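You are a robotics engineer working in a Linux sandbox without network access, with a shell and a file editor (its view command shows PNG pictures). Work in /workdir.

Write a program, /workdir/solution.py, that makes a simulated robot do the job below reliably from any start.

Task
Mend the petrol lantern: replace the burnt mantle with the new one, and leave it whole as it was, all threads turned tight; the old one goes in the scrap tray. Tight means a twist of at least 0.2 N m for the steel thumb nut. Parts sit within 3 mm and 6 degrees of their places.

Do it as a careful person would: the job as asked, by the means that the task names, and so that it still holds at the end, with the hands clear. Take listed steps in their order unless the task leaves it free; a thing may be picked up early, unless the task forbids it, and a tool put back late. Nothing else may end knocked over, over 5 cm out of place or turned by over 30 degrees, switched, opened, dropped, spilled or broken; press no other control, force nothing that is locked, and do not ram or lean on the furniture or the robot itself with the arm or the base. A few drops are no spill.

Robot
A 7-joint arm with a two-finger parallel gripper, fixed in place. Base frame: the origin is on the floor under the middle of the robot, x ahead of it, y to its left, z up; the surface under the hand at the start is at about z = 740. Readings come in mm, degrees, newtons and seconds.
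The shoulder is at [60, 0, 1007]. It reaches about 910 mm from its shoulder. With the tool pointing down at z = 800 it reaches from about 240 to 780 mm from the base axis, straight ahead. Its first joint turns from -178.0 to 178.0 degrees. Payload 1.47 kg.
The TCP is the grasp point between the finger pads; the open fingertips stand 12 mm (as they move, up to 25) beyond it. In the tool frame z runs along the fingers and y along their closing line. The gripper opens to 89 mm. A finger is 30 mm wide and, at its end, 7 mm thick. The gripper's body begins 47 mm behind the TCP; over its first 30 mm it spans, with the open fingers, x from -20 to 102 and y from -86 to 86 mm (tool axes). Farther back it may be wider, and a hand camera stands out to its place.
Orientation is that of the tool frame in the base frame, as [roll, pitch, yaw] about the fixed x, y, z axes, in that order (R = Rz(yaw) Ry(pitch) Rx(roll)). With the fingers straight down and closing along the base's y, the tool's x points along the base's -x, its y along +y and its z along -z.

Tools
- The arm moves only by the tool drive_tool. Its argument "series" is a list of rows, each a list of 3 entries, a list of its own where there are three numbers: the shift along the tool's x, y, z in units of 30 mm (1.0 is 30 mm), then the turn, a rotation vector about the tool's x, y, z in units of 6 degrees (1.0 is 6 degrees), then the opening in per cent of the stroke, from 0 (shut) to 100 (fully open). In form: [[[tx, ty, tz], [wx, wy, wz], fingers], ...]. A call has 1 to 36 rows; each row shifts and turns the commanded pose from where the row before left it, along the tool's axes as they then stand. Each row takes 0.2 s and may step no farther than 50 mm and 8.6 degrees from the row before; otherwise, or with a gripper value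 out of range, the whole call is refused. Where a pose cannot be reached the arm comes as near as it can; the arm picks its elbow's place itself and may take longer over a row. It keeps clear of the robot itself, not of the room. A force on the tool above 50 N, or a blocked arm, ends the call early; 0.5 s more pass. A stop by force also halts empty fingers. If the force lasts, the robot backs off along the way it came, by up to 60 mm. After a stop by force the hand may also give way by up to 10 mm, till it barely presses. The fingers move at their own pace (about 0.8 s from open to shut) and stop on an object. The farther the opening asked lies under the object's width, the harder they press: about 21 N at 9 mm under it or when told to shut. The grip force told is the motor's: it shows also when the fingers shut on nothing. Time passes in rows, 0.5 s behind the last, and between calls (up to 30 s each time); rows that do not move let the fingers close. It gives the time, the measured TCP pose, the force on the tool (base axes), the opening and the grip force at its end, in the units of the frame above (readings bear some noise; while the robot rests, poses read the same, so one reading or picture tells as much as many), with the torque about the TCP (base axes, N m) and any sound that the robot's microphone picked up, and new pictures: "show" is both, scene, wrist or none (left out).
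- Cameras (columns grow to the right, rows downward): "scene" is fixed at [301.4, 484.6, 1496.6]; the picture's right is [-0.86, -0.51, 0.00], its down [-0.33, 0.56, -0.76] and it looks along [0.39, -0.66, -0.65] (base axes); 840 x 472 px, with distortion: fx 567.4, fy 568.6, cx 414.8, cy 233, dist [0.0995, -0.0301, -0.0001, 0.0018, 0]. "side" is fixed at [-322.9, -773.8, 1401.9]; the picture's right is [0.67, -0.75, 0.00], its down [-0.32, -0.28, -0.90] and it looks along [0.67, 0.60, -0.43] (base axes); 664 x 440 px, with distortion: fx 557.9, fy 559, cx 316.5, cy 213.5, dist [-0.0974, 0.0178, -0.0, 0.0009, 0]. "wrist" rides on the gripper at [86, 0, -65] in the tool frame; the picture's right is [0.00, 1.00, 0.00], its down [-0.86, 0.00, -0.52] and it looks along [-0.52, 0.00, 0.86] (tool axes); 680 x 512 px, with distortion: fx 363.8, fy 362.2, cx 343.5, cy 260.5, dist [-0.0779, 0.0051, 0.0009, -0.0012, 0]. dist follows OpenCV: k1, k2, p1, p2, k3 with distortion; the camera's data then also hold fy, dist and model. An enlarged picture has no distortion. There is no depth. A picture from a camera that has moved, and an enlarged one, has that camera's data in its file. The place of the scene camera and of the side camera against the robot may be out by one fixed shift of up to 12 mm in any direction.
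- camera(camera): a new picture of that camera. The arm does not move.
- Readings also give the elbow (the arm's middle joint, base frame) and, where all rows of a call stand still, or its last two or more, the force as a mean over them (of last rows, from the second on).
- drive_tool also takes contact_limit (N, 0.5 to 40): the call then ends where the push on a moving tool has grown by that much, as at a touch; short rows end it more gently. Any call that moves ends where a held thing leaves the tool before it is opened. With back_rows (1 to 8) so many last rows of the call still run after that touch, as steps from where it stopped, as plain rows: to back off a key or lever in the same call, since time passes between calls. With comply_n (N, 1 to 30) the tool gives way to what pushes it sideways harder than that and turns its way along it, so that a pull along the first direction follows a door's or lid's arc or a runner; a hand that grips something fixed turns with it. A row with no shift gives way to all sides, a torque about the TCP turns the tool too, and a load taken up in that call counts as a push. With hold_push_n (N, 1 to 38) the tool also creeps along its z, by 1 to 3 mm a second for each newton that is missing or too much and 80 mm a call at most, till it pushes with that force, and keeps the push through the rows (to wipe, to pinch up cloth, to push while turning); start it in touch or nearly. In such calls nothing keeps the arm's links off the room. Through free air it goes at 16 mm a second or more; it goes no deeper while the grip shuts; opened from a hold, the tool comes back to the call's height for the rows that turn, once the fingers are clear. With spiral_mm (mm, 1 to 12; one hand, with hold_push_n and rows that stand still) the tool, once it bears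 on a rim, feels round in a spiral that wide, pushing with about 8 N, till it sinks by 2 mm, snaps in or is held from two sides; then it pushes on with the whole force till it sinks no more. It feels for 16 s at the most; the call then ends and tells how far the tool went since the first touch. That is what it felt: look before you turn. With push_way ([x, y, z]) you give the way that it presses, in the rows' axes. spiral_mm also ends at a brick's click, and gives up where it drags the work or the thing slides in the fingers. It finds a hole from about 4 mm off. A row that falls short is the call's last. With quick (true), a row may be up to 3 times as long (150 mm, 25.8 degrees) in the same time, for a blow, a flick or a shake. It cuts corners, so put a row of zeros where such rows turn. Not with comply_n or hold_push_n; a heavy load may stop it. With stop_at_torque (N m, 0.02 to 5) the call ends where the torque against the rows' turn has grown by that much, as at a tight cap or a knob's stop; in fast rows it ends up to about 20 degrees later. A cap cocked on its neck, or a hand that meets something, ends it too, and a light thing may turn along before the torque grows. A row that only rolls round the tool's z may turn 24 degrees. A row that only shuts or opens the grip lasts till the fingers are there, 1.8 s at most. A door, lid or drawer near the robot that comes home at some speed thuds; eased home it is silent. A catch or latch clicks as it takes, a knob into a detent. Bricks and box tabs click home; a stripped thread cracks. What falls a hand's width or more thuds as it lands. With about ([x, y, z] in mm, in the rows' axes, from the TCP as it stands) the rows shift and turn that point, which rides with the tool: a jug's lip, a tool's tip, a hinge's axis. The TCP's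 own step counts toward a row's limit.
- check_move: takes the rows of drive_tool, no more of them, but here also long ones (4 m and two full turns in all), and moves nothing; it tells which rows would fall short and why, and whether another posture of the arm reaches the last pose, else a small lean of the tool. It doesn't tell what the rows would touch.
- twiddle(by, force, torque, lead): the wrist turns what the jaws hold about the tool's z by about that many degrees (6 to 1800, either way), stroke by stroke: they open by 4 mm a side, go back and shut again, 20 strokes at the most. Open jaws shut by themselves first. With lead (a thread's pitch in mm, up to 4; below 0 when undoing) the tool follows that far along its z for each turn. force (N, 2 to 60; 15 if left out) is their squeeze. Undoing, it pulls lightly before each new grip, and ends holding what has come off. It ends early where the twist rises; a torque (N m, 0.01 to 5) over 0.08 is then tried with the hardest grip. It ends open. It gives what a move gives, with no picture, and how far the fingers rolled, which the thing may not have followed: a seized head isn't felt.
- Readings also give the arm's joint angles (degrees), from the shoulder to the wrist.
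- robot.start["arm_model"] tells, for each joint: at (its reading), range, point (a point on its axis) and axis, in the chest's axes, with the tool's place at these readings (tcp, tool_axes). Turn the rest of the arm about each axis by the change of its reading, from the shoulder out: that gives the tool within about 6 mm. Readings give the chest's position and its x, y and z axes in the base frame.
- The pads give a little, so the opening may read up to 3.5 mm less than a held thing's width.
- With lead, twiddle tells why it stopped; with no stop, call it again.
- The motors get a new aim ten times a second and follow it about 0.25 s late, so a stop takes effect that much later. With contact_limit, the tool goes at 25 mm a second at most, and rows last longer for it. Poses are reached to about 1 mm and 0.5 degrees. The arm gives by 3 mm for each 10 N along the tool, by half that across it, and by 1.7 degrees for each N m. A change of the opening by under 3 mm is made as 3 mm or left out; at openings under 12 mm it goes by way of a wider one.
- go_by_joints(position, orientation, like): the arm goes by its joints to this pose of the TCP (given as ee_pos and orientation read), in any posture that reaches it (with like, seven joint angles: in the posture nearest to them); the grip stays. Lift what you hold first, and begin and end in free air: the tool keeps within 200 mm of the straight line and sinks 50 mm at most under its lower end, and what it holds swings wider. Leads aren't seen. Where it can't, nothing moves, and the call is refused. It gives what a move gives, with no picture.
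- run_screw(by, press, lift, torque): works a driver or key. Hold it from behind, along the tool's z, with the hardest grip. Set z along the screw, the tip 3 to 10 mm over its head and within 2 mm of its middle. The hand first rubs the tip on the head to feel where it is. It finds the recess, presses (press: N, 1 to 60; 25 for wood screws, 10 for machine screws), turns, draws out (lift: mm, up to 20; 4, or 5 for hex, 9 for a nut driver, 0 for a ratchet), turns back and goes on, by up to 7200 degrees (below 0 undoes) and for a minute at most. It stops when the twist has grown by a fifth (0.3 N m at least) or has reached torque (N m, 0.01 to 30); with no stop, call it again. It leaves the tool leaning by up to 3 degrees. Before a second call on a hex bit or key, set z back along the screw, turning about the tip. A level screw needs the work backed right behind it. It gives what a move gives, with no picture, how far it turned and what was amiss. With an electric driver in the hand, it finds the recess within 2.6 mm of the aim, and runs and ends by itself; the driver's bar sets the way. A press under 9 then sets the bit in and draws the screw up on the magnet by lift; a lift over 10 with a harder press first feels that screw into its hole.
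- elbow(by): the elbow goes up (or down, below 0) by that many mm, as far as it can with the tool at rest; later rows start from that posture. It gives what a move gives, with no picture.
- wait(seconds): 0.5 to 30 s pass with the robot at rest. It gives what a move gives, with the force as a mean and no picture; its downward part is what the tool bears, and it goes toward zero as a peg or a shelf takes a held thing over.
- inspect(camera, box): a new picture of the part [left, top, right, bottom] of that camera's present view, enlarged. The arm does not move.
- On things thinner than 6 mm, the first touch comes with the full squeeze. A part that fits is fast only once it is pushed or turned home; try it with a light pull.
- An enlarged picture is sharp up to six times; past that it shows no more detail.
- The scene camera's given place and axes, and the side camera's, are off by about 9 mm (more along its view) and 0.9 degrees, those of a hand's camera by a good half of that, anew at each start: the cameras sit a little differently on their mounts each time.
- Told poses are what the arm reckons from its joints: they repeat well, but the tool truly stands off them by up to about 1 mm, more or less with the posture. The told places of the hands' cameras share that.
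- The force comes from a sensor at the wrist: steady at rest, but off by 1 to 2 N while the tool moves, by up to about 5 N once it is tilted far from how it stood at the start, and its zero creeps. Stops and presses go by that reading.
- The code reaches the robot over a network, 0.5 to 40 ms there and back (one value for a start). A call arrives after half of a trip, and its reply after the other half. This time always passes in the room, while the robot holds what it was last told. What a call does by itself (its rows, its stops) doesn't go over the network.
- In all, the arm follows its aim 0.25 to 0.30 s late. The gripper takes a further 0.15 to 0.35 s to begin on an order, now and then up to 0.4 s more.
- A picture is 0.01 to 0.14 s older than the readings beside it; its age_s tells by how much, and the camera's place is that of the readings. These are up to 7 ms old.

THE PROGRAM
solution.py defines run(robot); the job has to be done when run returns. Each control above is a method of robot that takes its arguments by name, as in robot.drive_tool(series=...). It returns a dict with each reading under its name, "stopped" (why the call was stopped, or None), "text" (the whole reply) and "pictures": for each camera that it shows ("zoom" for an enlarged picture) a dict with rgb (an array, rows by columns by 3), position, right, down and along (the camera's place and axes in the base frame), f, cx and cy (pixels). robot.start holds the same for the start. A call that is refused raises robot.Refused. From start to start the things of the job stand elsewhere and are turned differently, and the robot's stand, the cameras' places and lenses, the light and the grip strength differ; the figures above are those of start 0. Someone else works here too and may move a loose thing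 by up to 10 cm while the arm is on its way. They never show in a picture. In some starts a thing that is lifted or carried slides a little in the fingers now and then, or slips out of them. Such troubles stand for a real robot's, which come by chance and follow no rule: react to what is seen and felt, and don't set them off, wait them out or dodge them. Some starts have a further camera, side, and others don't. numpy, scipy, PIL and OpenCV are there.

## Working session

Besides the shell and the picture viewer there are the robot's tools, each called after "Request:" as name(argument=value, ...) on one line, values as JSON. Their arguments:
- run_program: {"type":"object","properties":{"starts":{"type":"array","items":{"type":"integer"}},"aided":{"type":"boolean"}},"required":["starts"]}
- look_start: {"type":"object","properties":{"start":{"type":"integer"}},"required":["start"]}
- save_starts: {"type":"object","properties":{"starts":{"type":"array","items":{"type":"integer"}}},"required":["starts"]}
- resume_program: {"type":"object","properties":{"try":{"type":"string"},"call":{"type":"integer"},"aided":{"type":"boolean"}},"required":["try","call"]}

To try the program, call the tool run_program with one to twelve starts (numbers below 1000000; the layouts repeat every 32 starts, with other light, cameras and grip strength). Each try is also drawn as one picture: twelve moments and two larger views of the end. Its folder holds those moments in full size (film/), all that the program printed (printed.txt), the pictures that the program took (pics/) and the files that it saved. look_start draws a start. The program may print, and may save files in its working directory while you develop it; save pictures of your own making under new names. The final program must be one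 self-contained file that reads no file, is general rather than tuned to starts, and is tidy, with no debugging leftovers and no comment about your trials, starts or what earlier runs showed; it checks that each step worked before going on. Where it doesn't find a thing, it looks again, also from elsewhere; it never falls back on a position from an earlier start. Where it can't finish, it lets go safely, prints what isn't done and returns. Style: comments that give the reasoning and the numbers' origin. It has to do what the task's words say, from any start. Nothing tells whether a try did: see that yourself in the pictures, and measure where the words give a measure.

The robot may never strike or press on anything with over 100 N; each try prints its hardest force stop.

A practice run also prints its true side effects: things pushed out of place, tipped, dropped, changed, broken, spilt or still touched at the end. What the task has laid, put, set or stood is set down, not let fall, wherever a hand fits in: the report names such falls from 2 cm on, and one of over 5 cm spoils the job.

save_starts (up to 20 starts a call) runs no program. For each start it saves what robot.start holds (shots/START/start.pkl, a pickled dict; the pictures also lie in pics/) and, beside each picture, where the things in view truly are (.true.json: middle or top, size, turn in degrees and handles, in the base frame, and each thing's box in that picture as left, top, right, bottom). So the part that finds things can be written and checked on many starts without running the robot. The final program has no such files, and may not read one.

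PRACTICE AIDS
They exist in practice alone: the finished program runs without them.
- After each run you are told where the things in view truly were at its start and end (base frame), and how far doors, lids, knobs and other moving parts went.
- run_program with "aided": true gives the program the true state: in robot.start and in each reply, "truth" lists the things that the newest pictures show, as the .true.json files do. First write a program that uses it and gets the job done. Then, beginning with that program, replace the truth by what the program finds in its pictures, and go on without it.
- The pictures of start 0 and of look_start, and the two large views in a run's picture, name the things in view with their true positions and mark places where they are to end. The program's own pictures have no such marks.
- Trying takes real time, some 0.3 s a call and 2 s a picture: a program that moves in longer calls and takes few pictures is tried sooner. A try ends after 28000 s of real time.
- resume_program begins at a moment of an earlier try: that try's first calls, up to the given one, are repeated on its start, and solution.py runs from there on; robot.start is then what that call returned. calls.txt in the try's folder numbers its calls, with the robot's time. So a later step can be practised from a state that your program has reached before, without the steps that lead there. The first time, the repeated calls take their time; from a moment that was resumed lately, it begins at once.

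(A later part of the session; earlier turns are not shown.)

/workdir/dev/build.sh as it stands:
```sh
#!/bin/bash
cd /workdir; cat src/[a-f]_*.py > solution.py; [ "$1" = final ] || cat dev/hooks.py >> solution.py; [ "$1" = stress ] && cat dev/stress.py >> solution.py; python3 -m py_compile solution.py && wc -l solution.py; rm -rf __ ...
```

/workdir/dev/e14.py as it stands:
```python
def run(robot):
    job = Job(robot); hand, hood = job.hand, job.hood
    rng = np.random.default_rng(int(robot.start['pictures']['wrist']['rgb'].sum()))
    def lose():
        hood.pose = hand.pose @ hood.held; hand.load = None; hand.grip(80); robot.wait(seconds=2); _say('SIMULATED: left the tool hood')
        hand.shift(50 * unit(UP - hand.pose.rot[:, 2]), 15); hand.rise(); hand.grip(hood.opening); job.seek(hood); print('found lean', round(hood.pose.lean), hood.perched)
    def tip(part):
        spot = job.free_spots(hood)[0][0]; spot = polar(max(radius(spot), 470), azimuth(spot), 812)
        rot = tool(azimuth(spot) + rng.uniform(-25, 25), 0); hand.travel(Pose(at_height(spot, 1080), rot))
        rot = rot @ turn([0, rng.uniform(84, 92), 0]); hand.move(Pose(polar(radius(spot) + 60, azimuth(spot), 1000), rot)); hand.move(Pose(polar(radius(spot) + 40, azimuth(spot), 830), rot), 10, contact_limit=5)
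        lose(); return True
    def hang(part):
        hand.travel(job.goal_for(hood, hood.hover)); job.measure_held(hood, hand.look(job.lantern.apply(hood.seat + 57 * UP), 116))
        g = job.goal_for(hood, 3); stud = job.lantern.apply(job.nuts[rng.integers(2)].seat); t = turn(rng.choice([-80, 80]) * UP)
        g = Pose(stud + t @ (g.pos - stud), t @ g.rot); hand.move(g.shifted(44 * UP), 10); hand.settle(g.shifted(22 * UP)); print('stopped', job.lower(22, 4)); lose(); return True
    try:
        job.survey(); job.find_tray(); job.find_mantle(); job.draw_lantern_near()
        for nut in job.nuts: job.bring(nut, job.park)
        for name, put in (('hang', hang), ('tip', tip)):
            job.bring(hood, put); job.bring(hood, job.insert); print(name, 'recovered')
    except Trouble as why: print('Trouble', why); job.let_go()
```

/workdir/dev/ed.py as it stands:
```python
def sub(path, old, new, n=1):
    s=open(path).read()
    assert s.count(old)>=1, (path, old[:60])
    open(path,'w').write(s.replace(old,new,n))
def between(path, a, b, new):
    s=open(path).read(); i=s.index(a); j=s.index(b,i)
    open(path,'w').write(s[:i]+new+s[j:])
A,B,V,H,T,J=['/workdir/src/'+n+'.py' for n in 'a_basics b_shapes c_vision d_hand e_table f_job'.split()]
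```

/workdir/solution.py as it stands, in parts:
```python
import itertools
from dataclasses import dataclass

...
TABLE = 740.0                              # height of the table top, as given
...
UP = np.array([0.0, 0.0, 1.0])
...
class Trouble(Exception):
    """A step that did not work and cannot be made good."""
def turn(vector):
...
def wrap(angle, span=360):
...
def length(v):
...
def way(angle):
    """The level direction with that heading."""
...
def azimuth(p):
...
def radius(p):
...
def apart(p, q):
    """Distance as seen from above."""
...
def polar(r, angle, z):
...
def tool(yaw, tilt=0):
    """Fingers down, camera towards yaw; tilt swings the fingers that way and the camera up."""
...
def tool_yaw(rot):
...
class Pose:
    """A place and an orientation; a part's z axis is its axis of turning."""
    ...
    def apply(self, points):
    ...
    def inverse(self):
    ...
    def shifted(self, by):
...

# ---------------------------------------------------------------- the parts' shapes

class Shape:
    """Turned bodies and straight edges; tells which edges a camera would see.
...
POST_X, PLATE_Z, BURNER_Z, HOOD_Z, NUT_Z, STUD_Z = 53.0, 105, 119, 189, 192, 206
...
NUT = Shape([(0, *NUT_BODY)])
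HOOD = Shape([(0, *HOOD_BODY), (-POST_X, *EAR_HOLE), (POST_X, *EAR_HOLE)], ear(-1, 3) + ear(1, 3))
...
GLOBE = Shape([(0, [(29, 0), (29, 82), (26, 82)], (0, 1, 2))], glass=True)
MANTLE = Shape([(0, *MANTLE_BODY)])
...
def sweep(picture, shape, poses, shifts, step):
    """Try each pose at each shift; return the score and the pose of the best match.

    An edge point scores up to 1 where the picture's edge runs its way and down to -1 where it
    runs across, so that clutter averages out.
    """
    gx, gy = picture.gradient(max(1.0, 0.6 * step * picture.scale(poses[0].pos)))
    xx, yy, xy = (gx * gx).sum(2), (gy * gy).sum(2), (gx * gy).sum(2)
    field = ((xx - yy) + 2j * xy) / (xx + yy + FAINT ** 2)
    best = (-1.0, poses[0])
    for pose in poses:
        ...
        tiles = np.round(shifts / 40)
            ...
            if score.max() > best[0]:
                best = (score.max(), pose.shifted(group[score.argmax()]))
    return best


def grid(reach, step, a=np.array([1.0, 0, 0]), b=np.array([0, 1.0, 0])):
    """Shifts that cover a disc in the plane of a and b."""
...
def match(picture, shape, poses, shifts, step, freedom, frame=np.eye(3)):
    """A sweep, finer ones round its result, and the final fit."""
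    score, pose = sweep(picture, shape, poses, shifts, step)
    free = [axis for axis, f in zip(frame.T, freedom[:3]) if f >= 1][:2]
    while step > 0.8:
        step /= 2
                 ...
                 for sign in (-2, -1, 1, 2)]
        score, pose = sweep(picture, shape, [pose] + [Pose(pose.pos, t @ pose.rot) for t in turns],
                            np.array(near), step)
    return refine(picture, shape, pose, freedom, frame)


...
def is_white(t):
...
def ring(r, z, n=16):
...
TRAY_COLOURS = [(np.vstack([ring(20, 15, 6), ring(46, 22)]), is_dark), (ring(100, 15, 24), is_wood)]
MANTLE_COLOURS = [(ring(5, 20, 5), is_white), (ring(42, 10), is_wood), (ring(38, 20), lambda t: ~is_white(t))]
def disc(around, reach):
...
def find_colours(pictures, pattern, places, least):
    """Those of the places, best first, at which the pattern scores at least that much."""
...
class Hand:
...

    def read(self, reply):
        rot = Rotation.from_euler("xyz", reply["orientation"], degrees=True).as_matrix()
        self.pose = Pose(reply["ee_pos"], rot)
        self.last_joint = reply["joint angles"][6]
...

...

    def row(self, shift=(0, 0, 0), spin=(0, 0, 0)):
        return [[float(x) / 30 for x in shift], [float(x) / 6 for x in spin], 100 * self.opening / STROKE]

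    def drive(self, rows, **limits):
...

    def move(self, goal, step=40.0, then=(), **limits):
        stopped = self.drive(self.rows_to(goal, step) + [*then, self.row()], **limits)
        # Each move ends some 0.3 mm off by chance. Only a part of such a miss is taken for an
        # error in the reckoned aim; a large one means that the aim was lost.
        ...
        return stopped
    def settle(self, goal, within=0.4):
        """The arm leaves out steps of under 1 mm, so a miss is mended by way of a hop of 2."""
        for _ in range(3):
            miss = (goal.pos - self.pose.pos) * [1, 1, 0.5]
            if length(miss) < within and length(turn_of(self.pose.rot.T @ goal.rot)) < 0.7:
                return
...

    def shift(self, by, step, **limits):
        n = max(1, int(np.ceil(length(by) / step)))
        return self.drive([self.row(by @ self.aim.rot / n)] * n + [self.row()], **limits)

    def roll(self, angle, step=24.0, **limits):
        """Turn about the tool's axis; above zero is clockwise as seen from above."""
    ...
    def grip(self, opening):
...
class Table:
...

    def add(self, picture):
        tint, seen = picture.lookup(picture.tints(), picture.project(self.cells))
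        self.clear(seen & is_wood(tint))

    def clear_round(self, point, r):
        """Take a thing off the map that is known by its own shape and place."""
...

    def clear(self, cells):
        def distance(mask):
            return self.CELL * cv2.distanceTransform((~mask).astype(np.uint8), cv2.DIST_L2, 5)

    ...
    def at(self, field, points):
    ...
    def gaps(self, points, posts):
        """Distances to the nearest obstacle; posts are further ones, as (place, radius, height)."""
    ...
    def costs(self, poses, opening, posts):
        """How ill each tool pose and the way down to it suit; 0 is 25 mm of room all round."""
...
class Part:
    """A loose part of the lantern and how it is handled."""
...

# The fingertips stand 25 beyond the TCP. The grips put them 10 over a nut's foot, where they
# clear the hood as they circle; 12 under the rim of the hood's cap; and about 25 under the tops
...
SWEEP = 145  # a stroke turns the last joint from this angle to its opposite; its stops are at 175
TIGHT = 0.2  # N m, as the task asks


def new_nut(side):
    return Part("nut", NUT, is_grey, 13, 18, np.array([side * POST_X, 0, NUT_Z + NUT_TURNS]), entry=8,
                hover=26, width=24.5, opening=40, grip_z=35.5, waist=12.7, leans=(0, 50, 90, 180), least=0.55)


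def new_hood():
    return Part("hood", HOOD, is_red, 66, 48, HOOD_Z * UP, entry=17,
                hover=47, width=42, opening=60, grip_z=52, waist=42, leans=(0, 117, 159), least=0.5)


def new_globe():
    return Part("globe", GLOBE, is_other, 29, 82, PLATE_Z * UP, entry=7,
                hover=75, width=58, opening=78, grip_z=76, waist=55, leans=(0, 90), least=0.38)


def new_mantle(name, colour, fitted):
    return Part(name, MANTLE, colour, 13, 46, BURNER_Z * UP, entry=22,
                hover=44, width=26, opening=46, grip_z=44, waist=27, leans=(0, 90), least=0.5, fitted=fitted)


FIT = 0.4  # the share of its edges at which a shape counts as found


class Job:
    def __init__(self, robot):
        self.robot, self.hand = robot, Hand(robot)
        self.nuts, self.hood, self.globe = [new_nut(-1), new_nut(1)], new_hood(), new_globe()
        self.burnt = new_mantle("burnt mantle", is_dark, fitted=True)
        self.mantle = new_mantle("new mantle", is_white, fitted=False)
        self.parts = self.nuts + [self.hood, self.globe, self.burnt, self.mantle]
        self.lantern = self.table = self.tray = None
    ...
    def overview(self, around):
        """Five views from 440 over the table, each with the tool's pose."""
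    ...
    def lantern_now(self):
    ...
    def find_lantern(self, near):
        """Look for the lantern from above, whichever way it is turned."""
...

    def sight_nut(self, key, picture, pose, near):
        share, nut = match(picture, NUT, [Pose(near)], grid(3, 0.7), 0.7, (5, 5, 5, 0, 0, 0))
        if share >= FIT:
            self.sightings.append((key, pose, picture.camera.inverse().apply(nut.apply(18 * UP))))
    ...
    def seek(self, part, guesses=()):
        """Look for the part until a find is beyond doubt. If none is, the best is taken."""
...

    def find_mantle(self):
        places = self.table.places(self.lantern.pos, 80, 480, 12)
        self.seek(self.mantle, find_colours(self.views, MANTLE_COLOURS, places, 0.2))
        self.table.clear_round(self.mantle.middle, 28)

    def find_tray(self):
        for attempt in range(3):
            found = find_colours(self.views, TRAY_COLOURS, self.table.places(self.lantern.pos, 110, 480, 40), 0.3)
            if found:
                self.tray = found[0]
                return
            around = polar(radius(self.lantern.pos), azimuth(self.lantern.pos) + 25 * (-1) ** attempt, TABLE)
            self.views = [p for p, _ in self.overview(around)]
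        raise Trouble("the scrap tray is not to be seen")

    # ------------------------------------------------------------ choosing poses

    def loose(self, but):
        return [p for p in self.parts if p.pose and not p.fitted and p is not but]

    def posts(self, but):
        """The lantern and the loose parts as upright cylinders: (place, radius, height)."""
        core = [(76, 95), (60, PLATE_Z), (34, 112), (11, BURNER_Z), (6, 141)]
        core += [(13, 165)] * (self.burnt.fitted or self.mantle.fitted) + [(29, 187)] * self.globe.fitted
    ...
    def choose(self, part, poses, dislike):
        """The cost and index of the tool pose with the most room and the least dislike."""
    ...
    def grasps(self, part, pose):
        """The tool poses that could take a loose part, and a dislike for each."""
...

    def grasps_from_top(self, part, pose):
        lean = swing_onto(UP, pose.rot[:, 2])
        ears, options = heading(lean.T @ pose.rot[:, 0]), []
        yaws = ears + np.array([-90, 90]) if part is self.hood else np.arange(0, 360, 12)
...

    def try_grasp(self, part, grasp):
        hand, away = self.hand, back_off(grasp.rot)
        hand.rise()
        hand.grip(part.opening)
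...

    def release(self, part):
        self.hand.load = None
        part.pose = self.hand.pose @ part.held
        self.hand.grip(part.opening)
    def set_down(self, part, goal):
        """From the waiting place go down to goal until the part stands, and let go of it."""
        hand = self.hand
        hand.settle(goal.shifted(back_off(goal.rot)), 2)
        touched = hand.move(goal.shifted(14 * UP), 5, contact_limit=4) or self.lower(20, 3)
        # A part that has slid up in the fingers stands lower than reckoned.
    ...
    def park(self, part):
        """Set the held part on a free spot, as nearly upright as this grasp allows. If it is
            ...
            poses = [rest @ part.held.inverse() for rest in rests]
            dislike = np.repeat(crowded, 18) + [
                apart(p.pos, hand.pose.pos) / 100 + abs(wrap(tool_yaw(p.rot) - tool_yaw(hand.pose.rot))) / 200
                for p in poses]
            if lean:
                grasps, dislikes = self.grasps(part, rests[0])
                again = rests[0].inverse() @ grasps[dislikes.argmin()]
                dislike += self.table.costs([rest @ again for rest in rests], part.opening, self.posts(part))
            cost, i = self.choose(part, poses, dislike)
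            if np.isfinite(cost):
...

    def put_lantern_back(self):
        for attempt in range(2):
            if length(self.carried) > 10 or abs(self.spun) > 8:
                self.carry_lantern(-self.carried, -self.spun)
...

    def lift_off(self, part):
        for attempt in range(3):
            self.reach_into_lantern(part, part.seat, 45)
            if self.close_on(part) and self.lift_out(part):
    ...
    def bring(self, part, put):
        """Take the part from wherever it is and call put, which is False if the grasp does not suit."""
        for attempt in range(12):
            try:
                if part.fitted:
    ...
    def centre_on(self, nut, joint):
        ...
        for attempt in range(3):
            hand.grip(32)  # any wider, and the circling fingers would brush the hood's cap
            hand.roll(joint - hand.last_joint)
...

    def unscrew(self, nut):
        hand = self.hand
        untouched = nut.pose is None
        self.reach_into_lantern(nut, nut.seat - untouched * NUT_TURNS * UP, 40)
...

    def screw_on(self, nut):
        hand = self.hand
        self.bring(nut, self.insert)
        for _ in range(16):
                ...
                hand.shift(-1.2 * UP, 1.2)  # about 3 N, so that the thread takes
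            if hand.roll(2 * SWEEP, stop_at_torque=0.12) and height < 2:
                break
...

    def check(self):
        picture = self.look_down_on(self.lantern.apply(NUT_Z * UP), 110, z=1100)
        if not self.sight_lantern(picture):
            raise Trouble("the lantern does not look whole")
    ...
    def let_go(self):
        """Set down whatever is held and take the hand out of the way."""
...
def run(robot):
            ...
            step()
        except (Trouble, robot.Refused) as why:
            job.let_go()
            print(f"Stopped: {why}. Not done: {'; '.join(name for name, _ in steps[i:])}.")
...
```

Request:
run_program(starts=[3,7,11,23], aided=true)

```text
start 3: the program ran to its end; ended at 529 s after 291 calls; force stops 0; side effects: none; picture: runs/027_start3/film.png
truly, at the start (base frame, mm): red petrol lantern middle [505.0, -3.0, 843.0], turned -55.0 degrees; new mantle middle [425.0, -176.0, 763.0], turned 68.0 degrees; glass globe middle [505.0, -3.0, 886.0], turned -55.0 degrees; lantern hood middle [505.0, -3.0, 953.0], turned -55.0 degrees; steel thumb nut middle [475.0, 41.0, 941.0], turned -55.0 degrees; steel thumb nut middle [536.0, -46.0, 941.0], turned -55.0 degrees; burnt mantle middle [505.0, -3.0, 882.0], turned -55.0 degrees; lamp scrap top [560.0, 240.0, 744.0], turned -90.0 degrees
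truly, at the end (base frame, mm): red petrol lantern middle [506.0, -3.0, 843.0], turned -55.0 degrees; new mantle middle [425.0, -176.0, 763.0], turned 68.0 degrees; glass globe middle [506.0, -2.0, 886.0], turned -55.0 degrees; lantern hood middle [506.0, -3.0, 953.0], turned -55.0 degrees; steel thumb nut middle [388.0, 92.0, 749.0], turned 103.0 degrees; steel thumb nut middle [627.0, -124.0, 749.0], turned 162.0 degrees; burnt mantle middle [505.0, -3.0, 882.0], turned -55.0 degrees; lamp scrap top [560.0, 240.0, 744.0], turned -90.0 degrees; mantle block middle [520.0, -160.0, 756.0], turned -90.0 degrees; scrap tray middle [560.0, 240.0, 754.0], turned -90.0 degrees; lantern leaflet middle [795.0, 216.0, 873.0], turned -96.0 degrees
stopped False
found lean 30 True
hang recovered
found lean 0 False
tip recovered

start 7: the program ran to its end; ended at 519 s after 295 calls; force stops 0; side effects: none; picture: runs/027_start7/film.png
truly, at the start (base frame, mm): red petrol lantern middle [406.0, -475.0, 843.0], turned -86.0 degrees; new mantle middle [216.0, -543.0, 763.0], turned -141.0 degrees; glass globe middle [406.0, -475.0, 886.0], turned -86.0 degrees; lantern hood middle [406.0, -475.0, 953.0], turned -86.0 degrees; steel thumb nut middle [402.0, -422.0, 941.0], turned -86.0 degrees; steel thumb nut middle [410.0, -527.0, 941.0], turned -86.0 degrees; burnt mantle middle [406.0, -475.0, 882.0], turned -86.0 degrees; lamp scrap top [601.0, -332.0, 744.0], turned -135.0 degrees
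truly, at the end (base frame, mm): red petrol lantern middle [406.0, -475.0, 843.0], turned -86.0 degrees; new mantle middle [216.0, -543.0, 763.0], turned -141.0 degrees; glass globe middle [406.0, -474.0, 886.0], turned -86.0 degrees; lantern hood middle [405.0, -475.0, 953.0], turned -86.0 degrees; steel thumb nut middle [289.0, -364.0, 749.0], turned 52.0 degrees; steel thumb nut middle [380.0, -330.0, 749.0], turned 77.0 degrees; burnt mantle middle [406.0, -475.0, 882.0], turned -86.0 degrees; lamp scrap top [609.0, -341.0, 744.0], turned -138.0 degrees; mantle block middle [290.0, -587.0, 756.0], turned -135.0 degrees; scrap tray middle [609.0, -341.0, 754.0], turned -138.0 degrees; lantern leaflet middle [730.0, -696.0, 873.0], turned -131.0 degrees
stopped False
found lean 30 True
hang recovered
found lean 0 False
tip recovered

start 11: the program ran to its end; ended at 513 s after 285 calls; force stops 0; side effects: none; picture: runs/027_start11/film.png
truly, at the start (base frame, mm): red petrol lantern middle [596.0, -92.0, 843.0], turned -55.0 degrees; new mantle middle [458.0, -230.0, 763.0], turned -43.0 degrees; glass globe middle [596.0, -92.0, 886.0], turned -55.0 degrees; lantern hood middle [596.0, -92.0, 953.0], turned -55.0 degrees; steel thumb nut middle [566.0, -49.0, 941.0], turned -55.0 degrees; steel thumb nut middle [627.0, -135.0, 941.0], turned -55.0 degrees; burnt mantle middle [596.0, -92.0, 882.0], turned -55.0 degrees; lamp scrap top [560.0, 140.0, 744.0], turned -90.0 degrees
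truly, at the end (base frame, mm): red petrol lantern middle [596.0, -92.0, 843.0], turned -55.0 degrees; new mantle middle [458.0, -230.0, 763.0], turned -43.0 degrees; glass globe middle [597.0, -92.0, 886.0], turned -55.0 degrees; lantern hood middle [597.0, -92.0, 953.0], turned 126.0 degrees; steel thumb nut middle [428.0, 41.0, 749.0], turned 107.0 degrees; steel thumb nut middle [458.0, -40.0, 749.0], turned 107.0 degrees; burnt mantle middle [596.0, -92.0, 882.0], turned -55.0 degrees; lamp scrap top [560.0, 140.0, 744.0], turned -90.0 degrees; mantle block middle [520.0, -260.0, 756.0], turned -90.0 degrees; lantern leaflet middle [870.0, -43.0, 873.0], turned -96.0 degrees; scrap tray middle [560.0, 140.0, 754.0], turned -90.0 degrees
stopped False
found lean 31 True
hang recovered
found lean 0 False
tip recovered

start 23: the program ran to its end; ended at 516 s after 298 calls; force stops 0; side effects: none; picture: runs/027_start23/film.png
truly, at the start (base frame, mm): red petrol lantern middle [274.0, -481.0, 843.0], turned -158.0 degrees; new mantle middle [346.0, -694.0, 763.0], turned -6.0 degrees; glass globe middle [274.0, -481.0, 886.0], turned -158.0 degrees; lantern hood middle [274.0, -481.0, 953.0], turned -158.0 degrees; steel thumb nut middle [324.0, -461.0, 941.0], turned -158.0 degrees; steel thumb nut middle [225.0, -501.0, 941.0], turned -158.0 degrees; burnt mantle middle [274.0, -481.0, 882.0], turned -158.0 degrees; lamp scrap top [495.0, -438.0, 744.0], turned -135.0 degrees
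truly, at the end (base frame, mm): red petrol lantern middle [275.0, -482.0, 843.0], turned -158.0 degrees; new mantle middle [346.0, -694.0, 763.0], turned -6.0 degrees; glass globe middle [275.0, -481.0, 886.0], turned -158.0 degrees; lantern hood middle [275.0, -482.0, 953.0], turned -158.0 degrees; steel thumb nut middle [375.0, -375.0, 749.0], turned -7.0 degrees; steel thumb nut middle [128.0, -485.0, 749.0], turned 69.0 degrees; burnt mantle middle [275.0, -482.0, 882.0], turned -158.0 degrees; lamp scrap top [495.0, -439.0, 744.0], turned -135.0 degrees; scrap tray middle [495.0, -439.0, 754.0], turned -135.0 degrees; mantle block middle [184.0, -693.0, 756.0], turned -135.0 degrees; lantern leaflet middle [624.0, -644.0, 873.0], turned -141.0 degrees
stopped False
found lean 31 True
hang recovered
found lean 0 False
tip recovered
```

```bash
cd /workdir && python3 - <<'E'
s=open('dev/e14.py').read()
s=s.replace("""        for name, put in (('hang', hang), ('tip', tip)):
            job.bring(hood, put); job.bring(hood, job.insert); print(name, 'recovered')
""","""        job.bring(hood, job.park)
        for lo, hi in ((80, 88), (104, 110)):
            poses, d = job.grasps(hood, hood.pose); base = poses[job.choose(hood, poses, d)[1]]
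            rot = tool(tool_yaw(base.rot), -36); g = Pose(hood.pose.apply(42 * UP) - 10 * rot[:, 2], rot)
            print('took', job.try_grasp(hood, g)); tip(lo, hi); job.bring(hood, lambda p: abs((hand.pose @ p.held).lean) < 5 and p.held.rot[2, 2] < -0.99 and job.park(p)); print('recovered')
        job.bring(hood, job.insert)
""").replace("def tip(part)","def tip(lo, hi)").replace("rng.uniform(84, 92)","rng.uniform(lo, hi)").replace("azimuth(spot), 830)","azimuth(spot), 815 if hi < 90 else 880)")
open('dev/e14.py','w').write(s)
E
cat src/[a-f]_*.py dev/e14.py dev/hooks.py > solution.py; python3 -m py_compile solution.py; rm -rf __pycache__
```

```text
(no output)
```

Request:
run_program(starts=[3,11,23], aided=true)

```text
start 3: the program ran to its end; ended at 548 s after 307 calls; force stops 0; side effects: none; picture: runs/028_start3/film.png
truly, at the start (base frame, mm): red petrol lantern middle [505.0, -3.0, 843.0], turned -55.0 degrees; new mantle middle [425.0, -176.0, 763.0], turned 68.0 degrees; glass globe middle [505.0, -3.0, 886.0], turned -55.0 degrees; lantern hood middle [505.0, -3.0, 953.0], turned -55.0 degrees; steel thumb nut middle [475.0, 41.0, 941.0], turned -55.0 degrees; steel thumb nut middle [536.0, -46.0, 941.0], turned -55.0 degrees; burnt mantle middle [505.0, -3.0, 882.0], turned -55.0 degrees; lamp scrap top [560.0, 240.0, 744.0], turned -90.0 degrees
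truly, at the end (base frame, mm): red petrol lantern middle [506.0, -3.0, 843.0], turned -55.0 degrees; new mantle middle [426.0, -176.0, 763.0], turned 68.0 degrees; glass globe middle [506.0, -3.0, 886.0], turned -55.0 degrees; lantern hood middle [506.0, -3.0, 953.0], turned -55.0 degrees; steel thumb nut middle [388.0, 91.0, 749.0], turned 104.0 degrees; steel thumb nut middle [628.0, -124.0, 749.0], turned 166.0 degrees; burnt mantle middle [506.0, -3.0, 882.0], turned -55.0 degrees; lamp scrap top [560.0, 240.0, 744.0], turned -90.0 degrees; mantle block middle [520.0, -160.0, 756.0], turned -90.0 degrees; scrap tray middle [560.0, 240.0, 754.0], turned -90.0 degrees; lantern leaflet middle [795.0, 216.0, 873.0], turned -96.0 degrees
took True
found lean 0 False
recovered
took False
found lean 0 False
recovered

start 11: the program ran to its end; ended at 611 s after 347 calls; force stops 0; side effects: none; picture: runs/028_start11/film.png
truly, at the start (base frame, mm): red petrol lantern middle [596.0, -92.0, 843.0], turned -55.0 degrees; new mantle middle [458.0, -230.0, 763.0], turned -43.0 degrees; glass globe middle [596.0, -92.0, 886.0], turned -55.0 degrees; lantern hood middle [596.0, -92.0, 953.0], turned -55.0 degrees; steel thumb nut middle [566.0, -49.0, 941.0], turned -55.0 degrees; steel thumb nut middle [627.0, -135.0, 941.0], turned -55.0 degrees; burnt mantle middle [596.0, -92.0, 882.0], turned -55.0 degrees; lamp scrap top [560.0, 140.0, 744.0], turned -90.0 degrees
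truly, at the end (base frame, mm): red petrol lantern middle [596.0, -92.0, 843.0], turned -55.0 degrees; new mantle middle [458.0, -230.0, 763.0], turned -43.0 degrees; glass globe middle [596.0, -92.0, 886.0], turned -55.0 degrees; lantern hood middle [597.0, -92.0, 953.0], turned -55.0 degrees; steel thumb nut middle [428.0, 41.0, 749.0], turned 106.0 degrees; steel thumb nut middle [458.0, -39.0, 749.0], turned 109.0 degrees; burnt mantle middle [596.0, -92.0, 882.0], turned -55.0 degrees; lamp scrap top [560.0, 140.0, 744.0], turned -90.0 degrees; mantle block middle [520.0, -260.0, 756.0], turned -90.0 degrees; lantern leaflet middle [870.0, -43.0, 873.0], turned -96.0 degrees; scrap tray middle [560.0, 140.0, 754.0], turned -90.0 degrees
took True
found lean 117 False
recovered
took False
found lean 0 False
recovered

start 23: the program ran to its end; ended at 698 s after 392 calls; force stops 0; side effects: none; picture: runs/028_start23/film.png
truly, at the start (base frame, mm): red petrol lantern middle [274.0, -481.0, 843.0], turned -158.0 degrees; new mantle middle [346.0, -694.0, 763.0], turned -6.0 degrees; glass globe middle [274.0, -481.0, 886.0], turned -158.0 degrees; lantern hood middle [274.0, -481.0, 953.0], turned -158.0 degrees; steel thumb nut middle [324.0, -461.0, 941.0], turned -158.0 degrees; steel thumb nut middle [225.0, -501.0, 941.0], turned -158.0 degrees; burnt mantle middle [274.0, -481.0, 882.0], turned -158.0 degrees; lamp scrap top [495.0, -438.0, 744.0], turned -135.0 degrees
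truly, at the end (base frame, mm): red petrol lantern middle [274.0, -482.0, 843.0], turned -157.0 degrees; new mantle middle [346.0, -694.0, 763.0], turned -6.0 degrees; glass globe middle [275.0, -482.0, 886.0], turned -157.0 degrees; lantern hood middle [274.0, -482.0, 953.0], turned -158.0 degrees; steel thumb nut middle [374.0, -376.0, 749.0], turned -7.0 degrees; steel thumb nut middle [128.0, -485.0, 749.0], turned -4.0 degrees; burnt mantle middle [274.0, -482.0, 882.0], turned -157.0 degrees; lamp scrap top [495.0, -438.0, 744.0], turned -135.0 degrees; scrap tray middle [495.0, -438.0, 754.0], turned -135.0 degrees; mantle block middle [184.0, -693.0, 756.0], turned -135.0 degrees; lantern leaflet middle [624.0, -644.0, 873.0], turned -141.0 degrees
took True
found lean 117 False
recovered
took True
found lean 117 False
recovered
```

```bash
cd /workdir && python3 - <<'E'
import re,glob,numpy as np
for f in sorted(glob.glob('runs/0[12]*_start*/trace.txt')):
    if f[5:8]<'019' or f[5:8] in('022','027','028'): continue
    last={}; holding=False; out=[]; tdrop=-99
    for l in open(f):
        t=float(l[:6])
        if 'left the tool' in l: tdrop=t
        m=re.search(r' w (\S+)',l)
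        tcp=re.search(r'(-?\d+\.\d) (-?\d+\.\d) (\d+\.\d) / ',l)
        for n,x,y,z in re.findall(r'\| ([a-z ]+) \((-?\d+), (-?\d+), (-?\d+)\)',l):
            p=np.array([x,y,z],float)
            if n!='nut' and n in last and tcp:
                d=np.linalg.norm((p-last[n])[:2]); far=np.linalg.norm(p-np.array(tcp.groups(),float))>110
                if 14<d<115 and abs(p[2]-last[n][2])<3 and far and t-tdrop>150 and (p[2]<790 or n=='lantern'): out.append(f'{t:.0f} {n} {d:.0f}mm {l[7:32].split()[0]}')
            last[n]=p
    if out: print(f[5:-10],out)
E
```

```text
019_start13 ['57 lantern 44mm move<draw_lantern_near']
019_start8 ['56 lantern 32mm move<draw_lantern_near']
020_start24 ['521 globe 91mm move<travel']
021_start20 ['451 hood 38mm move<take_from_table']
021_start9 ['60 lantern 17mm move<carry_lantern', '881 lantern 16mm move<carry_lantern']
023_start26 ['58 lantern 38mm move<carry_lantern']
023_start29 ['654 new mantle 14mm move<rise']
024_start9 ['56 lantern 16mm move<carry_lantern']
```

```bash
cd /workdir && awk '$1>436 && $1<490' runs/021_start20/trace.txt | grep -v "^ *[0-9.]* PIC" | sed -E 's/ \/ .* w / w /; s/ q7? [-0-9,]+//' | cut -c1-150 | head -24; echo; awk '$1>505 && $1<545' runs/020_start24/trace.txt | grep -v "^ *[0-9.]* PIC" | sed -E 's/ \/ .* w / w /; s/ q7? [-0-9,]+//' | cut -c1-150 | head -12
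```

```text
 438.1 shift<lower 16 [6] 357.7 -468.3 920.6 w 58.0 STOP 16: limited; the commanded pose now lies on t   | globe (358, -468, 886) y-154 t0
 439.2 grip<release 1  357.7 -468.4 920.6 w 78.4   
 441.4 shift<put_on 4  357.6 -468.8 964.8 w 78.4   
 441.4 CHOOSE hood 0.2 of it dislike 0.2 [  64.27 -551.34  792.  ] rel 37 tilt 0 take_from_table<put_on
 442.7 move<rise 4  358.1 -469.2 1079.2 w 78.4   
 443.9 grip<take_from_table 1  358.0 -469.1 1079.2 w 60.5   
 446.3 travel<take_from_table 0  63.7 -551.7 1079.2 w 60.5   
 448.2 move<travel 7  64.3 -550.9 841.1 w 60.5    | hood (84, -603, 764) y-132 t0 | hood (86, -609, 764) y-132 t0
 448.2 FIT 47 HOOD 0.18 [  60.13 -571.7   740.01] yaw 44.5 lean 0.0 find_on_table<take_from_table<put_on
 451.2 move<take_from_table 2  64.4 -551.1 841.5 w 60.5    | hood (100, -644, 764) y-131 t0
 453.1 move<rise 7  64.2 -550.8 1080.8 w 60.5   
 454.8 travel<look_down_on 0  64.8 -551.2 1080.3 w 60.5   
 454.8 FIT 48 HOOD 0.91 [  97.07 -643.85  739.86] yaw 49.6 lean 0.0 find_on_table<seek<take_from_table
 454.8 FIT 49 HOOD 0.90 [  97.13 -644.51  739.89] yaw 49.5 lean 0.0 find_on_table<seek<take_from_table
 454.8 CHOOSE hood 0.2 of it dislike 0.2 [  97.13 -644.51  791.89] rel 46 tilt 0 take_from_table<put_on
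 472.4 grip<take_from_table 1  64.8 -551.3 1080.0 w 60.5   
 474.6 travel<take_from_table 0  96.2 -623.2 1079.5 w 60.5   
 476.7 move<travel 7  96.7 -644.4 841.1 w 60.5   
 476.7 FIT 50 HOOD 0.88 [  99.72 -644.33  739.62] yaw 49.6 lean 0.0 find_on_table<take_from_table<put_on
 480.1 move<settle 3  99.4 -644.0 841.7 w 60.5   
 482.9 move<take_from_table 11 [4] 100.1 -644.4 791.7 w 60.5   
 482.9 FIT 51 HOOD 0.78 [  99.91 -644.34  739.82] yaw 49.6 lean 0.0 find_on_table<take_from_table<put_on
 485.2 grip<close_on 1  100.0 -644.5 792.1 w 41.6   
 485.2 FIT 52 HOOD 0.83 [  99.7  -644.29  739.77] yaw 49.6 lean 0.0 measure_grasp<take_from_table<put_on

 505.6 move<insert 5 [4] 374.0 -555.0 927.0 w 24.8    | new mantle (374, -555, 909) y-176 t2
 511.6 shift<lower 28 [6] 374.2 -554.5 900.4 w 24.8 STOP 27: limited; the commanded pose now lies on t   | new mantle (374, -555, 882) y-176 t2
 512.9 grip<release 1  374.2 -554.5 900.3 w 46.0    | new mantle (374, -554, 882) y-177 t0
 514.3 shift<put_on 4  374.2 -554.7 944.9 w 46.0   
 514.3 CHOOSE globe 0.0 of it dislike 0.0 [ 229.15 -428.21  816.  ] rel -4 tilt 0 take_from_table<put_on
 516.0 move<rise 5  364.5 -538.1 1079.8 w 46.0   
 517.4 grip<take_from_table 1  364.5 -538.0 1079.7 w 77.9   
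 519.2 travel<take_from_table 0  228.9 -427.7 1080.2 w 77.9   
 521.2 move<travel 7  229.5 -427.5 865.5 w 77.9    | globe (316, -456, 781) y-138 t0
 521.2 FIT 51 GLOBE 0.06 [ 234.22 -429.13  739.99] yaw 41.6 lean 0.0 find_on_table<take_from_table<put_on
 521.2 FIT 51 GLOBE 0.27 [ 212.74 -413.55  769.  ] yaw -28.9 lean 90.0 find_on_table<take_from_table<put_on
 522.9 move<take_from_table 2  228.5 -428.7 866.0 w 77.9   
```

```bash
cd /workdir && cp -r src dev/src_028 && dev/build.sh final && awk 'length>108 {print FNR": "length": "$0}' solution.py; python3 - <<'E'
import ast,re,collections
s=open('/workdir/solution.py').read(); t=ast.parse(s)
names=[n.name for n in ast.walk(t) if isinstance(n,(ast.FunctionDef,ast.ClassDef))]+[x.id for n in t.body if isinstance(n,ast.Assign) for tg in n.targets for x in ast.walk(tg) if isinstance(x,ast.Name)]
code=re.sub(r'#.*','',re.sub(r'""".*?"""','',s,flags=re.S))
print([n for n in names if len(re.findall(r'\b'+n+r'\b',code))<2])
for f in ast.walk(t):
    if isinstance(f,ast.FunctionDef):
        st={n.id for n in ast.walk(f) if isinstance(n,ast.Name) and isinstance(n.ctx,ast.Store)}|{a.arg for a in f.args.args}
        ld={n.id for n in ast.walk(f) if isinstance(n,ast.Name) and isinstance(n.ctx,ast.Load)}
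        if st-ld-{'_','self'}: print(f.name,st-ld-{'_','self'})
print([a for a in set(re.findall(r'self\.(\w+)',code)) if len(re.findall(r'\.'+a+r'\b',code))<2])
E
```

```text
1637 solution.py
437: 110: MANTLE_COLOURS = [(ring(5, 20, 5), is_white), (ring(42, 10), is_wood), (ring(38, 20), lambda t: ~is_white(t))]
804: 110:                 hover=26, width=24.5, opening=40, grip_z=35.5, waist=12.7, leans=(0, 50, 90, 180), least=0.55)
819: 109:                 hover=44, width=26, opening=46, grip_z=44, waist=27, leans=(0, 90), least=0.5, fitted=fitted)
952: 109:         share, pose = match(picture, self.lantern_now(), [self.lantern], grid(5, 1), 1, (1, 1, 0.3, 0, 0, 1))
962: 113:         if not any(self.find_lantern(p) for p in find_colours(pictures, pattern, disc(last, 200), 0.1) + [last]):
1021: 113:             rots = [turn((quarter + a) * UP) @ turn(33 * way(b)) for a in range(0, 90, 6) for b in (45, 90, 135)]
1053: 121:                     yield score - 0.15 * bool(part.pose and self.table.at(self.table.to_any, pose.pos) == 0), pose, False
1062: 116:         yield from find_colours(views, [(ring(6, 8, 6), is_other)], places[self.table.gaps(places, known) > 5], 0.6)
1091: 114:             found = find_colours(self.views, TRAY_COLOURS, self.table.places(self.lantern.pos, 110, 480, 40), 0.3)
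1095: 109:             around = polar(radius(self.lantern.pos), azimuth(self.lantern.pos) + 25 * (-1) ** attempt, TABLE)
1153: 109:                 helps = not askew and (tilt == 60 if pose.lean > 100 else -rot[:, 2] @ pose.rot[:, 2] > 0.85)
1161: 112:         spots = np.array([polar(r, bearing + a, TABLE) for r in range(340, 600, 30) for a in range(-68, 69, 4)])
1305: 110:                 apart(p.pos, hand.pose.pos) / 100 + abs(wrap(tool_yaw(p.rot) - tool_yaw(hand.pose.rot))) / 200
1310: 109:                 dislike += self.table.costs([rest @ again for rest in rests], part.opening, self.posts(part))
1456: 110:         free_share, free = match(picture, part.shape, swung, grid(14, 1.2, x, z), 1.2, freedom, hand.pose.rot)
['__matmul__']
match {'score'}
reach_into_lantern {'attempt'}
put_lantern_back {'attempt'}
lift_off {'attempt'}
bring {'attempt'}
centre_on {'attempt'}
['grasps_from_top', 'measure_held', 'perches', 'LOW', 'free_spots', 'tighten', 'places_to_search', 'measure_grasp', 'sight_nut_in_jaws', 'go_round', 'held_at_lean', 'try_grasp', 'calibrate', 'hides', 'finds_on_table', 'lift_off', 'TALL', 'pick_up', 'sight', 'grasps_from_side', 'rows_to', 'unscrew', 'finds_on_lantern']
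```

```bash
cd /workdir && python3 - <<'E'
exec(open('dev/ed.py').read())
sub(A,"import itertools\n",'''"""Replace the burnt mantle of a petrol lantern.

The two thumb nuts, the hood and the globe come off and are set down on free spots of the table.
The burnt mantle goes into the scrap tray and the new one onto the burner; then the parts go back
in reverse order, and the nuts are tightened by the wrist's torque reading.

Things are found roughly by their colours, and exactly by fitting their edges in the wrist
camera's pictures. Every part is looked at just before it is taken, and every last stretch
towards something ends at a touch. A part that has been moved or has slipped is searched for.
"""
import itertools
''')
sub(A,"\n\n# ---------------------------------------------------------------- the parts' shapes","") if False else None
sub(V,"MANTLE_COLOURS = [(ring(5, 20, 5), is_white), (ring(42, 10), is_wood), (ring(38, 20), lambda t: ~is_white(t))]",
"MANTLE_COLOURS = [(ring(5, 20, 5), is_white), (ring(42, 10), is_wood),\n                  (ring(38, 20), lambda t: ~is_white(t))]")
sub(V,"    score, pose = sweep(picture, shape, poses, shifts, step)\n","    pose = sweep(picture, shape, poses, shifts, step)\n")
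sub(V,"""        score, pose = sweep(picture, shape, [pose] + [Pose(pose.pos, t @ pose.rot) for t in turns],
                            np.array(near), step)""","""        pose = sweep(picture, shape, [pose] + [Pose(pose.pos, t @ pose.rot) for t in turns],
                     np.array(near), step)""")
sub(V,"return the score and the pose of the best match.","return the pose that matches best.")
sub(V,"""                best = (score.max(), pose.shifted(group[score.argmax()]))
    return best""","""                best = (score.max(), pose.shifted(group[score.argmax()]))
    return best[1]""")
between(J,"def new_nut(side):","FIT = 0.4",'''def new_nut(side):
    return Part("nut", NUT, is_grey, 13, 18, np.array([side * POST_X, 0, NUT_Z + NUT_TURNS]),
                entry=8, hover=26, width=24.5, opening=40, grip_z=35.5, waist=12.7,
                leans=(0, 50, 90, 180), least=0.55)


def new_hood():
    return Part("hood", HOOD, is_red, 66, 48, HOOD_Z * UP,
                entry=17, hover=47, width=42, opening=60, grip_z=52, waist=42,
                leans=(0, 117, 159), least=0.5)


def new_globe():
    return Part("globe", GLOBE, is_other, 29, 82, PLATE_Z * UP,
                entry=7, hover=75, width=58, opening=78, grip_z=76, waist=55,
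                leans=(0, 90), least=0.38)


def new_mantle(name, colour, fitted):
    return Part(name, MANTLE, colour, 13, 46, BURNER_Z * UP,
                entry=22, hover=44, width=26, opening=46, grip_z=44, waist=27,
                leans=(0, 90), least=0.5, fitted=fitted)


''')
between(J,"# The fingertips stand 25 beyond the TCP.","def new_nut",'''FIT = 0.4      # the share of its edges at which a shape counts as found
NUT_TURNS = 6  # a nut's thread begins that many turns of 1 mm over its seat
SWEEP = 145    # a stroke turns the last joint from this angle to its opposite; its stops are at 175
TIGHT = 0.2    # N m, as the task asks


# The fingertips stand 25 beyond the TCP. The grips put them 10 over a nut's foot, where they
# clear the hood as they circle; 12 under the rim of the hood's cap; and about 25 under the tops
# of globe and mantle. The openings leave 8 to 10 a side. The leans follow from the profiles.
''')
sub(J,"FIT = 0.4  # the share of its edges at which a shape counts as found\n\n\n","")
sub(J,'''class Job:
    def __init__''','''class Job:
    """What is known of the lantern, its parts and the table, and the steps of the repair."""

    def __init__''')
sub(J,"""        share, pose = match(picture, self.lantern_now(), [self.lantern], grid(5, 1), 1, (1, 1, 0.3, 0, 0, 1))
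""","""        freedom = (1, 1, 0.3, 0, 0, 1)
        share, pose = match(picture, self.lantern_now(), [self.lantern], grid(5, 1), 1, freedom)
""")
sub(J,"""        if not any(self.find_lantern(p) for p in find_colours(pictures, pattern, disc(last, 200), 0.1) + [last]):
""","""        places = find_colours(pictures, pattern, disc(last, 200), 0.1) + [last]
        if not any(self.find_lantern(place) for place in places):
""")
sub(J,"""            rots = [turn((quarter + a) * UP) @ turn(33 * way(b)) for a in range(0, 90, 6) for b in (45, 90, 135)]
""","""            rots = [turn((quarter + a) * UP) @ turn(33 * way(b))
                    for a in range(0, 90, 6) for b in (45, 90, 135)]
""")
sub(J,"""                    yield score - 0.15 * bool(part.pose and self.table.at(self.table.to_any, pose.pos) == 0), pose, False
""","""                    doubtful = bool(part.pose and self.table.at(self.table.to_any, pose.pos) == 0)
                    yield score - 0.15 * doubtful, pose, False
""")
sub(J,"""        yield from find_colours(views, [(ring(6, 8, 6), is_other)], places[self.table.gaps(places, known) > 5], 0.6)
""","""        places = places[self.table.gaps(places, known) > 5]
        yield from find_colours(views, [(ring(6, 8, 6), is_other)], places, 0.6)
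""")
between(J,"    def find_mantle(self):","    # ------------------------------------------------------------ choosing poses",'''    def find_mantle(self):
        """First where the overview shows something small and white, then anywhere."""
        places = self.table.places(self.lantern.pos, 80, 480, 12)
        self.seek(self.mantle, find_colours(self.views, MANTLE_COLOURS, places, 0.2))
        self.table.clear_round(self.mantle.middle, 28)

    def find_tray(self):
        """In the latest views, and if it is not in them, in new ones to either side."""
        places = self.table.places(self.lantern.pos, 110, 480, 40)
        for aside in (0, 25, -25):
            if aside:
                around = polar(radius(self.lantern.pos), azimuth(self.lantern.pos) + aside, TABLE)
                self.views = [picture for picture, _ in self.overview(around)]
            found = find_colours(self.views, TRAY_COLOURS, places, 0.3)
            if found:
                self.tray = found[0]
                return
        raise Trouble("the scrap tray is not to be seen")

''')
sub(J,"""                helps = not askew and (tilt == 60 if pose.lean > 100 else -rot[:, 2] @ pose.rot[:, 2] > 0.85)
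                dislike = 8 + abs(tilt) / 15 + min(askew / 4, 6)
                options.append((grasp, 2 * (tilt < 0) if helps and part is not self.burnt else dislike))
""","""                rights = tilt == 60 if pose.lean > 100 else -rot[:, 2] @ pose.rot[:, 2] > 0.85
                helps = rights and not askew and part is not self.burnt
                dislike = 2 * (tilt < 0) if helps else 8 + abs(tilt) / 15 + min(askew / 4, 6)
                options.append((grasp, dislike))
""")
sub(J,"""        spots = np.array([polar(r, bearing + a, TABLE) for r in range(340, 600, 30) for a in range(-68, 69, 4)])
""","""        # Between these radii the upright hand can both stand on the table and rise to transit height.
        spots = np.array([polar(r, bearing + a, TABLE)
                          for r in range(340, 600, 30) for a in range(-68, 69, 4)])
""")
sub(J,"""            dislike = np.repeat(crowded, 18) + [
                apart(p.pos, hand.pose.pos) / 100 + abs(wrap(tool_yaw(p.rot) - tool_yaw(hand.pose.rot))) / 200
                for p in poses]
            if lean:
                grasps, dislikes = self.grasps(part, rests[0])
                again = rests[0].inverse() @ grasps[dislikes.argmin()]
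                dislike += self.table.costs([rest @ again for rest in rests], part.opening, self.posts(part))
""","""            ways = np.array([apart(p.pos, hand.pose.pos) for p in poses])
            swings = np.array([abs(wrap(tool_yaw(p.rot) - tool_yaw(hand.pose.rot))) for p in poses])
            dislike = np.repeat(crowded, 18) + ways / 100 + swings / 200
            if lean:
                grasps, dislikes = self.grasps(part, rests[0])
                again = rests[0].inverse() @ grasps[dislikes.argmin()]
                next_grasps = [rest @ again for rest in rests]
                dislike += self.table.costs(next_grasps, part.opening, self.posts(part))
""")
sub(J,"""        free_share, free = match(picture, part.shape, swung, grid(14, 1.2, x, z), 1.2, freedom, hand.pose.rot)
""","""        slides = grid(14, 1.2, x, z)  # half a pad's width
        free_share, free = match(picture, part.shape, swung, slides, 1.2, freedom, hand.pose.rot)
""")
sub(J,"""        hand = self.hand
        for attempt in range(4):
            rot = self.tool_at_lantern""","""        hand = self.hand
        for _ in range(4):
            rot = self.tool_at_lantern""")
sub(J,"""    def put_lantern_back(self):
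        for attempt in range(2):""","""    def put_lantern_back(self):
        \"\"\"Undo the carrying, to well within the 50 mm and 30 degrees that the task allows.\"\"\"
        for _ in range(2):""")
sub(J,"""    def lift_off(self, part):
        for attempt in range(3):""","""    def lift_off(self, part):
        \"\"\"Take a part off the lantern that only rests on it.\"\"\"
        for _ in range(3):""")
sub(J,"        for attempt in range(12):\n","        for _ in range(12):  # standing a fallen part up takes up to four grasps\n")
sub(J,"""        for attempt in range(3):
            hand.grip(32)  # any wider, and the circling fingers would brush the hood's cap
""","""        for _ in range(3):
            hand.grip(CIRCLING)
""")
sub(J,"hand.grip(32)","hand.grip(CIRCLING)",9)
sub(J,"TIGHT = 0.2    #","CIRCLING = 32  # the opening between strokes; any wider, and the fingers would brush the hood's cap\nTIGHT = 0.2    #")
sub(J,"""    def unscrew(self, nut):
""","""    def unscrew(self, nut):
        \"\"\"Undo the nut stroke by stroke, and end holding it over its stud.\"\"\"
""")
sub(J,"""    def screw_on(self, nut):
""","""    def screw_on(self, nut):
        \"\"\"Set the nut on its stud, run it down until it seats, and tighten it.\"\"\"
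""")
sub(J,"""            if hand.roll(2 * SWEEP, stop_at_torque=0.12) and height < 2:""","""            # It runs with under 0.04 N m; a stop high on the stud would not be its seat.
            if hand.roll(2 * SWEEP, stop_at_torque=0.12) and height < 2:""")
sub(J,"""    def check(self):
""","""    def check(self):
        \"\"\"A last look from well above, where the hand also stays.\"\"\"
""")
sub(J,"""    def try_grasp(self, part, grasp):
""","""    def try_grasp(self, part, grasp):
        \"\"\"Grip the loose part with that tool pose and lift it. False if it is not held then.\"\"\"
""")
sub(J,"""    def grasps_from_top(self, part, pose):
""","""    def grasps_from_top(self, part, pose):
        \"\"\"Along its axis if there is room and reach for that, else tilted.\"\"\"
""")
sub(J,"""    def release(self, part):
""","""    def release(self, part):
        \"\"\"Open the jaws and note where the part stays.\"\"\"
""")
sub(J,"""    def sight_nut(self, key, picture, pose, near):
""","""    def sight_nut(self, key, picture, pose, near):
        \"\"\"Note the ray to a nut's top; sightings with the same key are of the same place.\"\"\"
""")
sub(J,"""        core = [(76, 95), (60, PLATE_Z),""","""        # From the bottom up: the tank with its knobs, the plate, the globe's ring, burner and pin.
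        core = [(76, 95), (60, PLATE_Z),""")
sub(J,"""        except (Trouble, robot.Refused) as why:
            job.let_go()""","""        except Exception as why:  # whatever went wrong, no part is to stay in the hand
            job.let_go()""")
sub(H,"""    def read(self, reply):
""","""    def read(self, reply):
        \"\"\"Keep the readings that are used; twist is the torque about the tool's axis.\"\"\"
""")
sub(H,"""    def row(self, shift=(0, 0, 0), spin=(0, 0, 0)):
""","""    def row(self, shift=(0, 0, 0), spin=(0, 0, 0)):
        \"\"\"One row in drive_tool's units of 30 mm, 6 degrees and per cent.\"\"\"
""")
sub(H,"""    def move(self, goal, step=40.0, then=(), **limits):
""","""    def move(self, goal, step=40.0, then=(), **limits):
        \"\"\"Go straight to goal in rows of that length. True if the move ended early.\"\"\"
""")
sub(H,"""    def shift(self, by, step, **limits):
""","""    def shift(self, by, step, **limits):
        \"\"\"Move by that much without turning. True if the move ended early.\"\"\"
""")
sub(T,"""    def add(self, picture):
""","""    def add(self, picture):
        \"\"\"Mark the cells at which the picture shows wood.\"\"\"
""")
sub(T,"""    def clear(self, cells):
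""","""    def clear(self, cells):
        \"\"\"Mark the cells as bare, and renew each cell's distances to the obstacles.\"\"\"
""")
E
dev/build.sh final && awk 'length>108 {print FNR": "length": "$0}' solution.py; grep -n "grip(32)\|CIRCLING" solution.py; sed -n '/^@dataclass/,/^class Job/p' solution.py | tail -50; grep -n -i -E "start[^.\[]|trial|debug|earlier run" solution.py | grep "#\|\"\"\""
```

```text
1684 solution.py
814:CIRCLING = 32  # the opening between strokes; any wider, and the fingers would brush the hood's cap
1557:            hand.grip(CIRCLING)
1575:        hand.grip(CIRCLING)
1614:        hand.grip(CIRCLING)
        return TIPPED_HOOD if self.shape is HOOD and pose.lean > 90 else self.shape

    def middle_at(self, pose):
        return pose.apply(self.height / 2 * UP)

    def about(self, middle, rot):
        return Pose(middle - self.height / 2 * rot[:, 2], rot)

    def resting(self, place, rot):
        """Its pose on the table with that orientation and with its middle over the place."""
        r, z = self.shape.bodies[0][1].T
        middle = np.max(r * length(rot[:2, 2]) - (z - self.height / 2) * rot[2, 2])
        return self.about(at_height(place, TABLE + middle), rot)


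FIT = 0.4      # the share of its edges at which a shape counts as found
NUT_TURNS = 6  # a nut's thread begins that many turns of 1 mm over its seat
SWEEP = 145    # a stroke turns the last joint from this angle to its opposite; its stops are at 175
CIRCLING = 32  # the opening between strokes; any wider, and the fingers would brush the hood's cap
TIGHT = 0.2    # N m, as the task asks


# The fingertips stand 25 beyond the TCP. The grips put them 10 over a nut's foot, where they
# clear the hood as they circle; 12 under the rim of the hood's cap; and about 25 under the tops
# of globe and mantle. The openings leave 8 to 10 a side. The leans follow from the profiles.
def new_nut(side):
    return Part("nut", NUT, is_grey, 13, 18, np.array([side * POST_X, 0, NUT_Z + NUT_TURNS]),
                entry=8, hover=26, width=24.5, opening=40, grip_z=35.5, waist=12.7,
                leans=(0, 50, 90, 180), least=0.55)


def new_hood():
    return Part("hood", HOOD, is_red, 66, 48, HOOD_Z * UP,
                entry=17, hover=47, width=42, opening=60, grip_z=52, waist=42,
                leans=(0, 117, 159), least=0.5)


def new_globe():
    return Part("globe", GLOBE, is_other, 29, 82, PLATE_Z * UP,
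                entry=7, hover=75, width=58, opening=78, grip_z=76, waist=55,
                leans=(0, 90), least=0.38)


def new_mantle(name, colour, fitted):
    return Part(name, MANTLE, colour, 13, 46, BURNER_Z * UP,
                entry=22, hover=44, width=26, opening=46, grip_z=44, waist=27,
                leans=(0, 90), least=0.5, fitted=fitted)


class Job:
```

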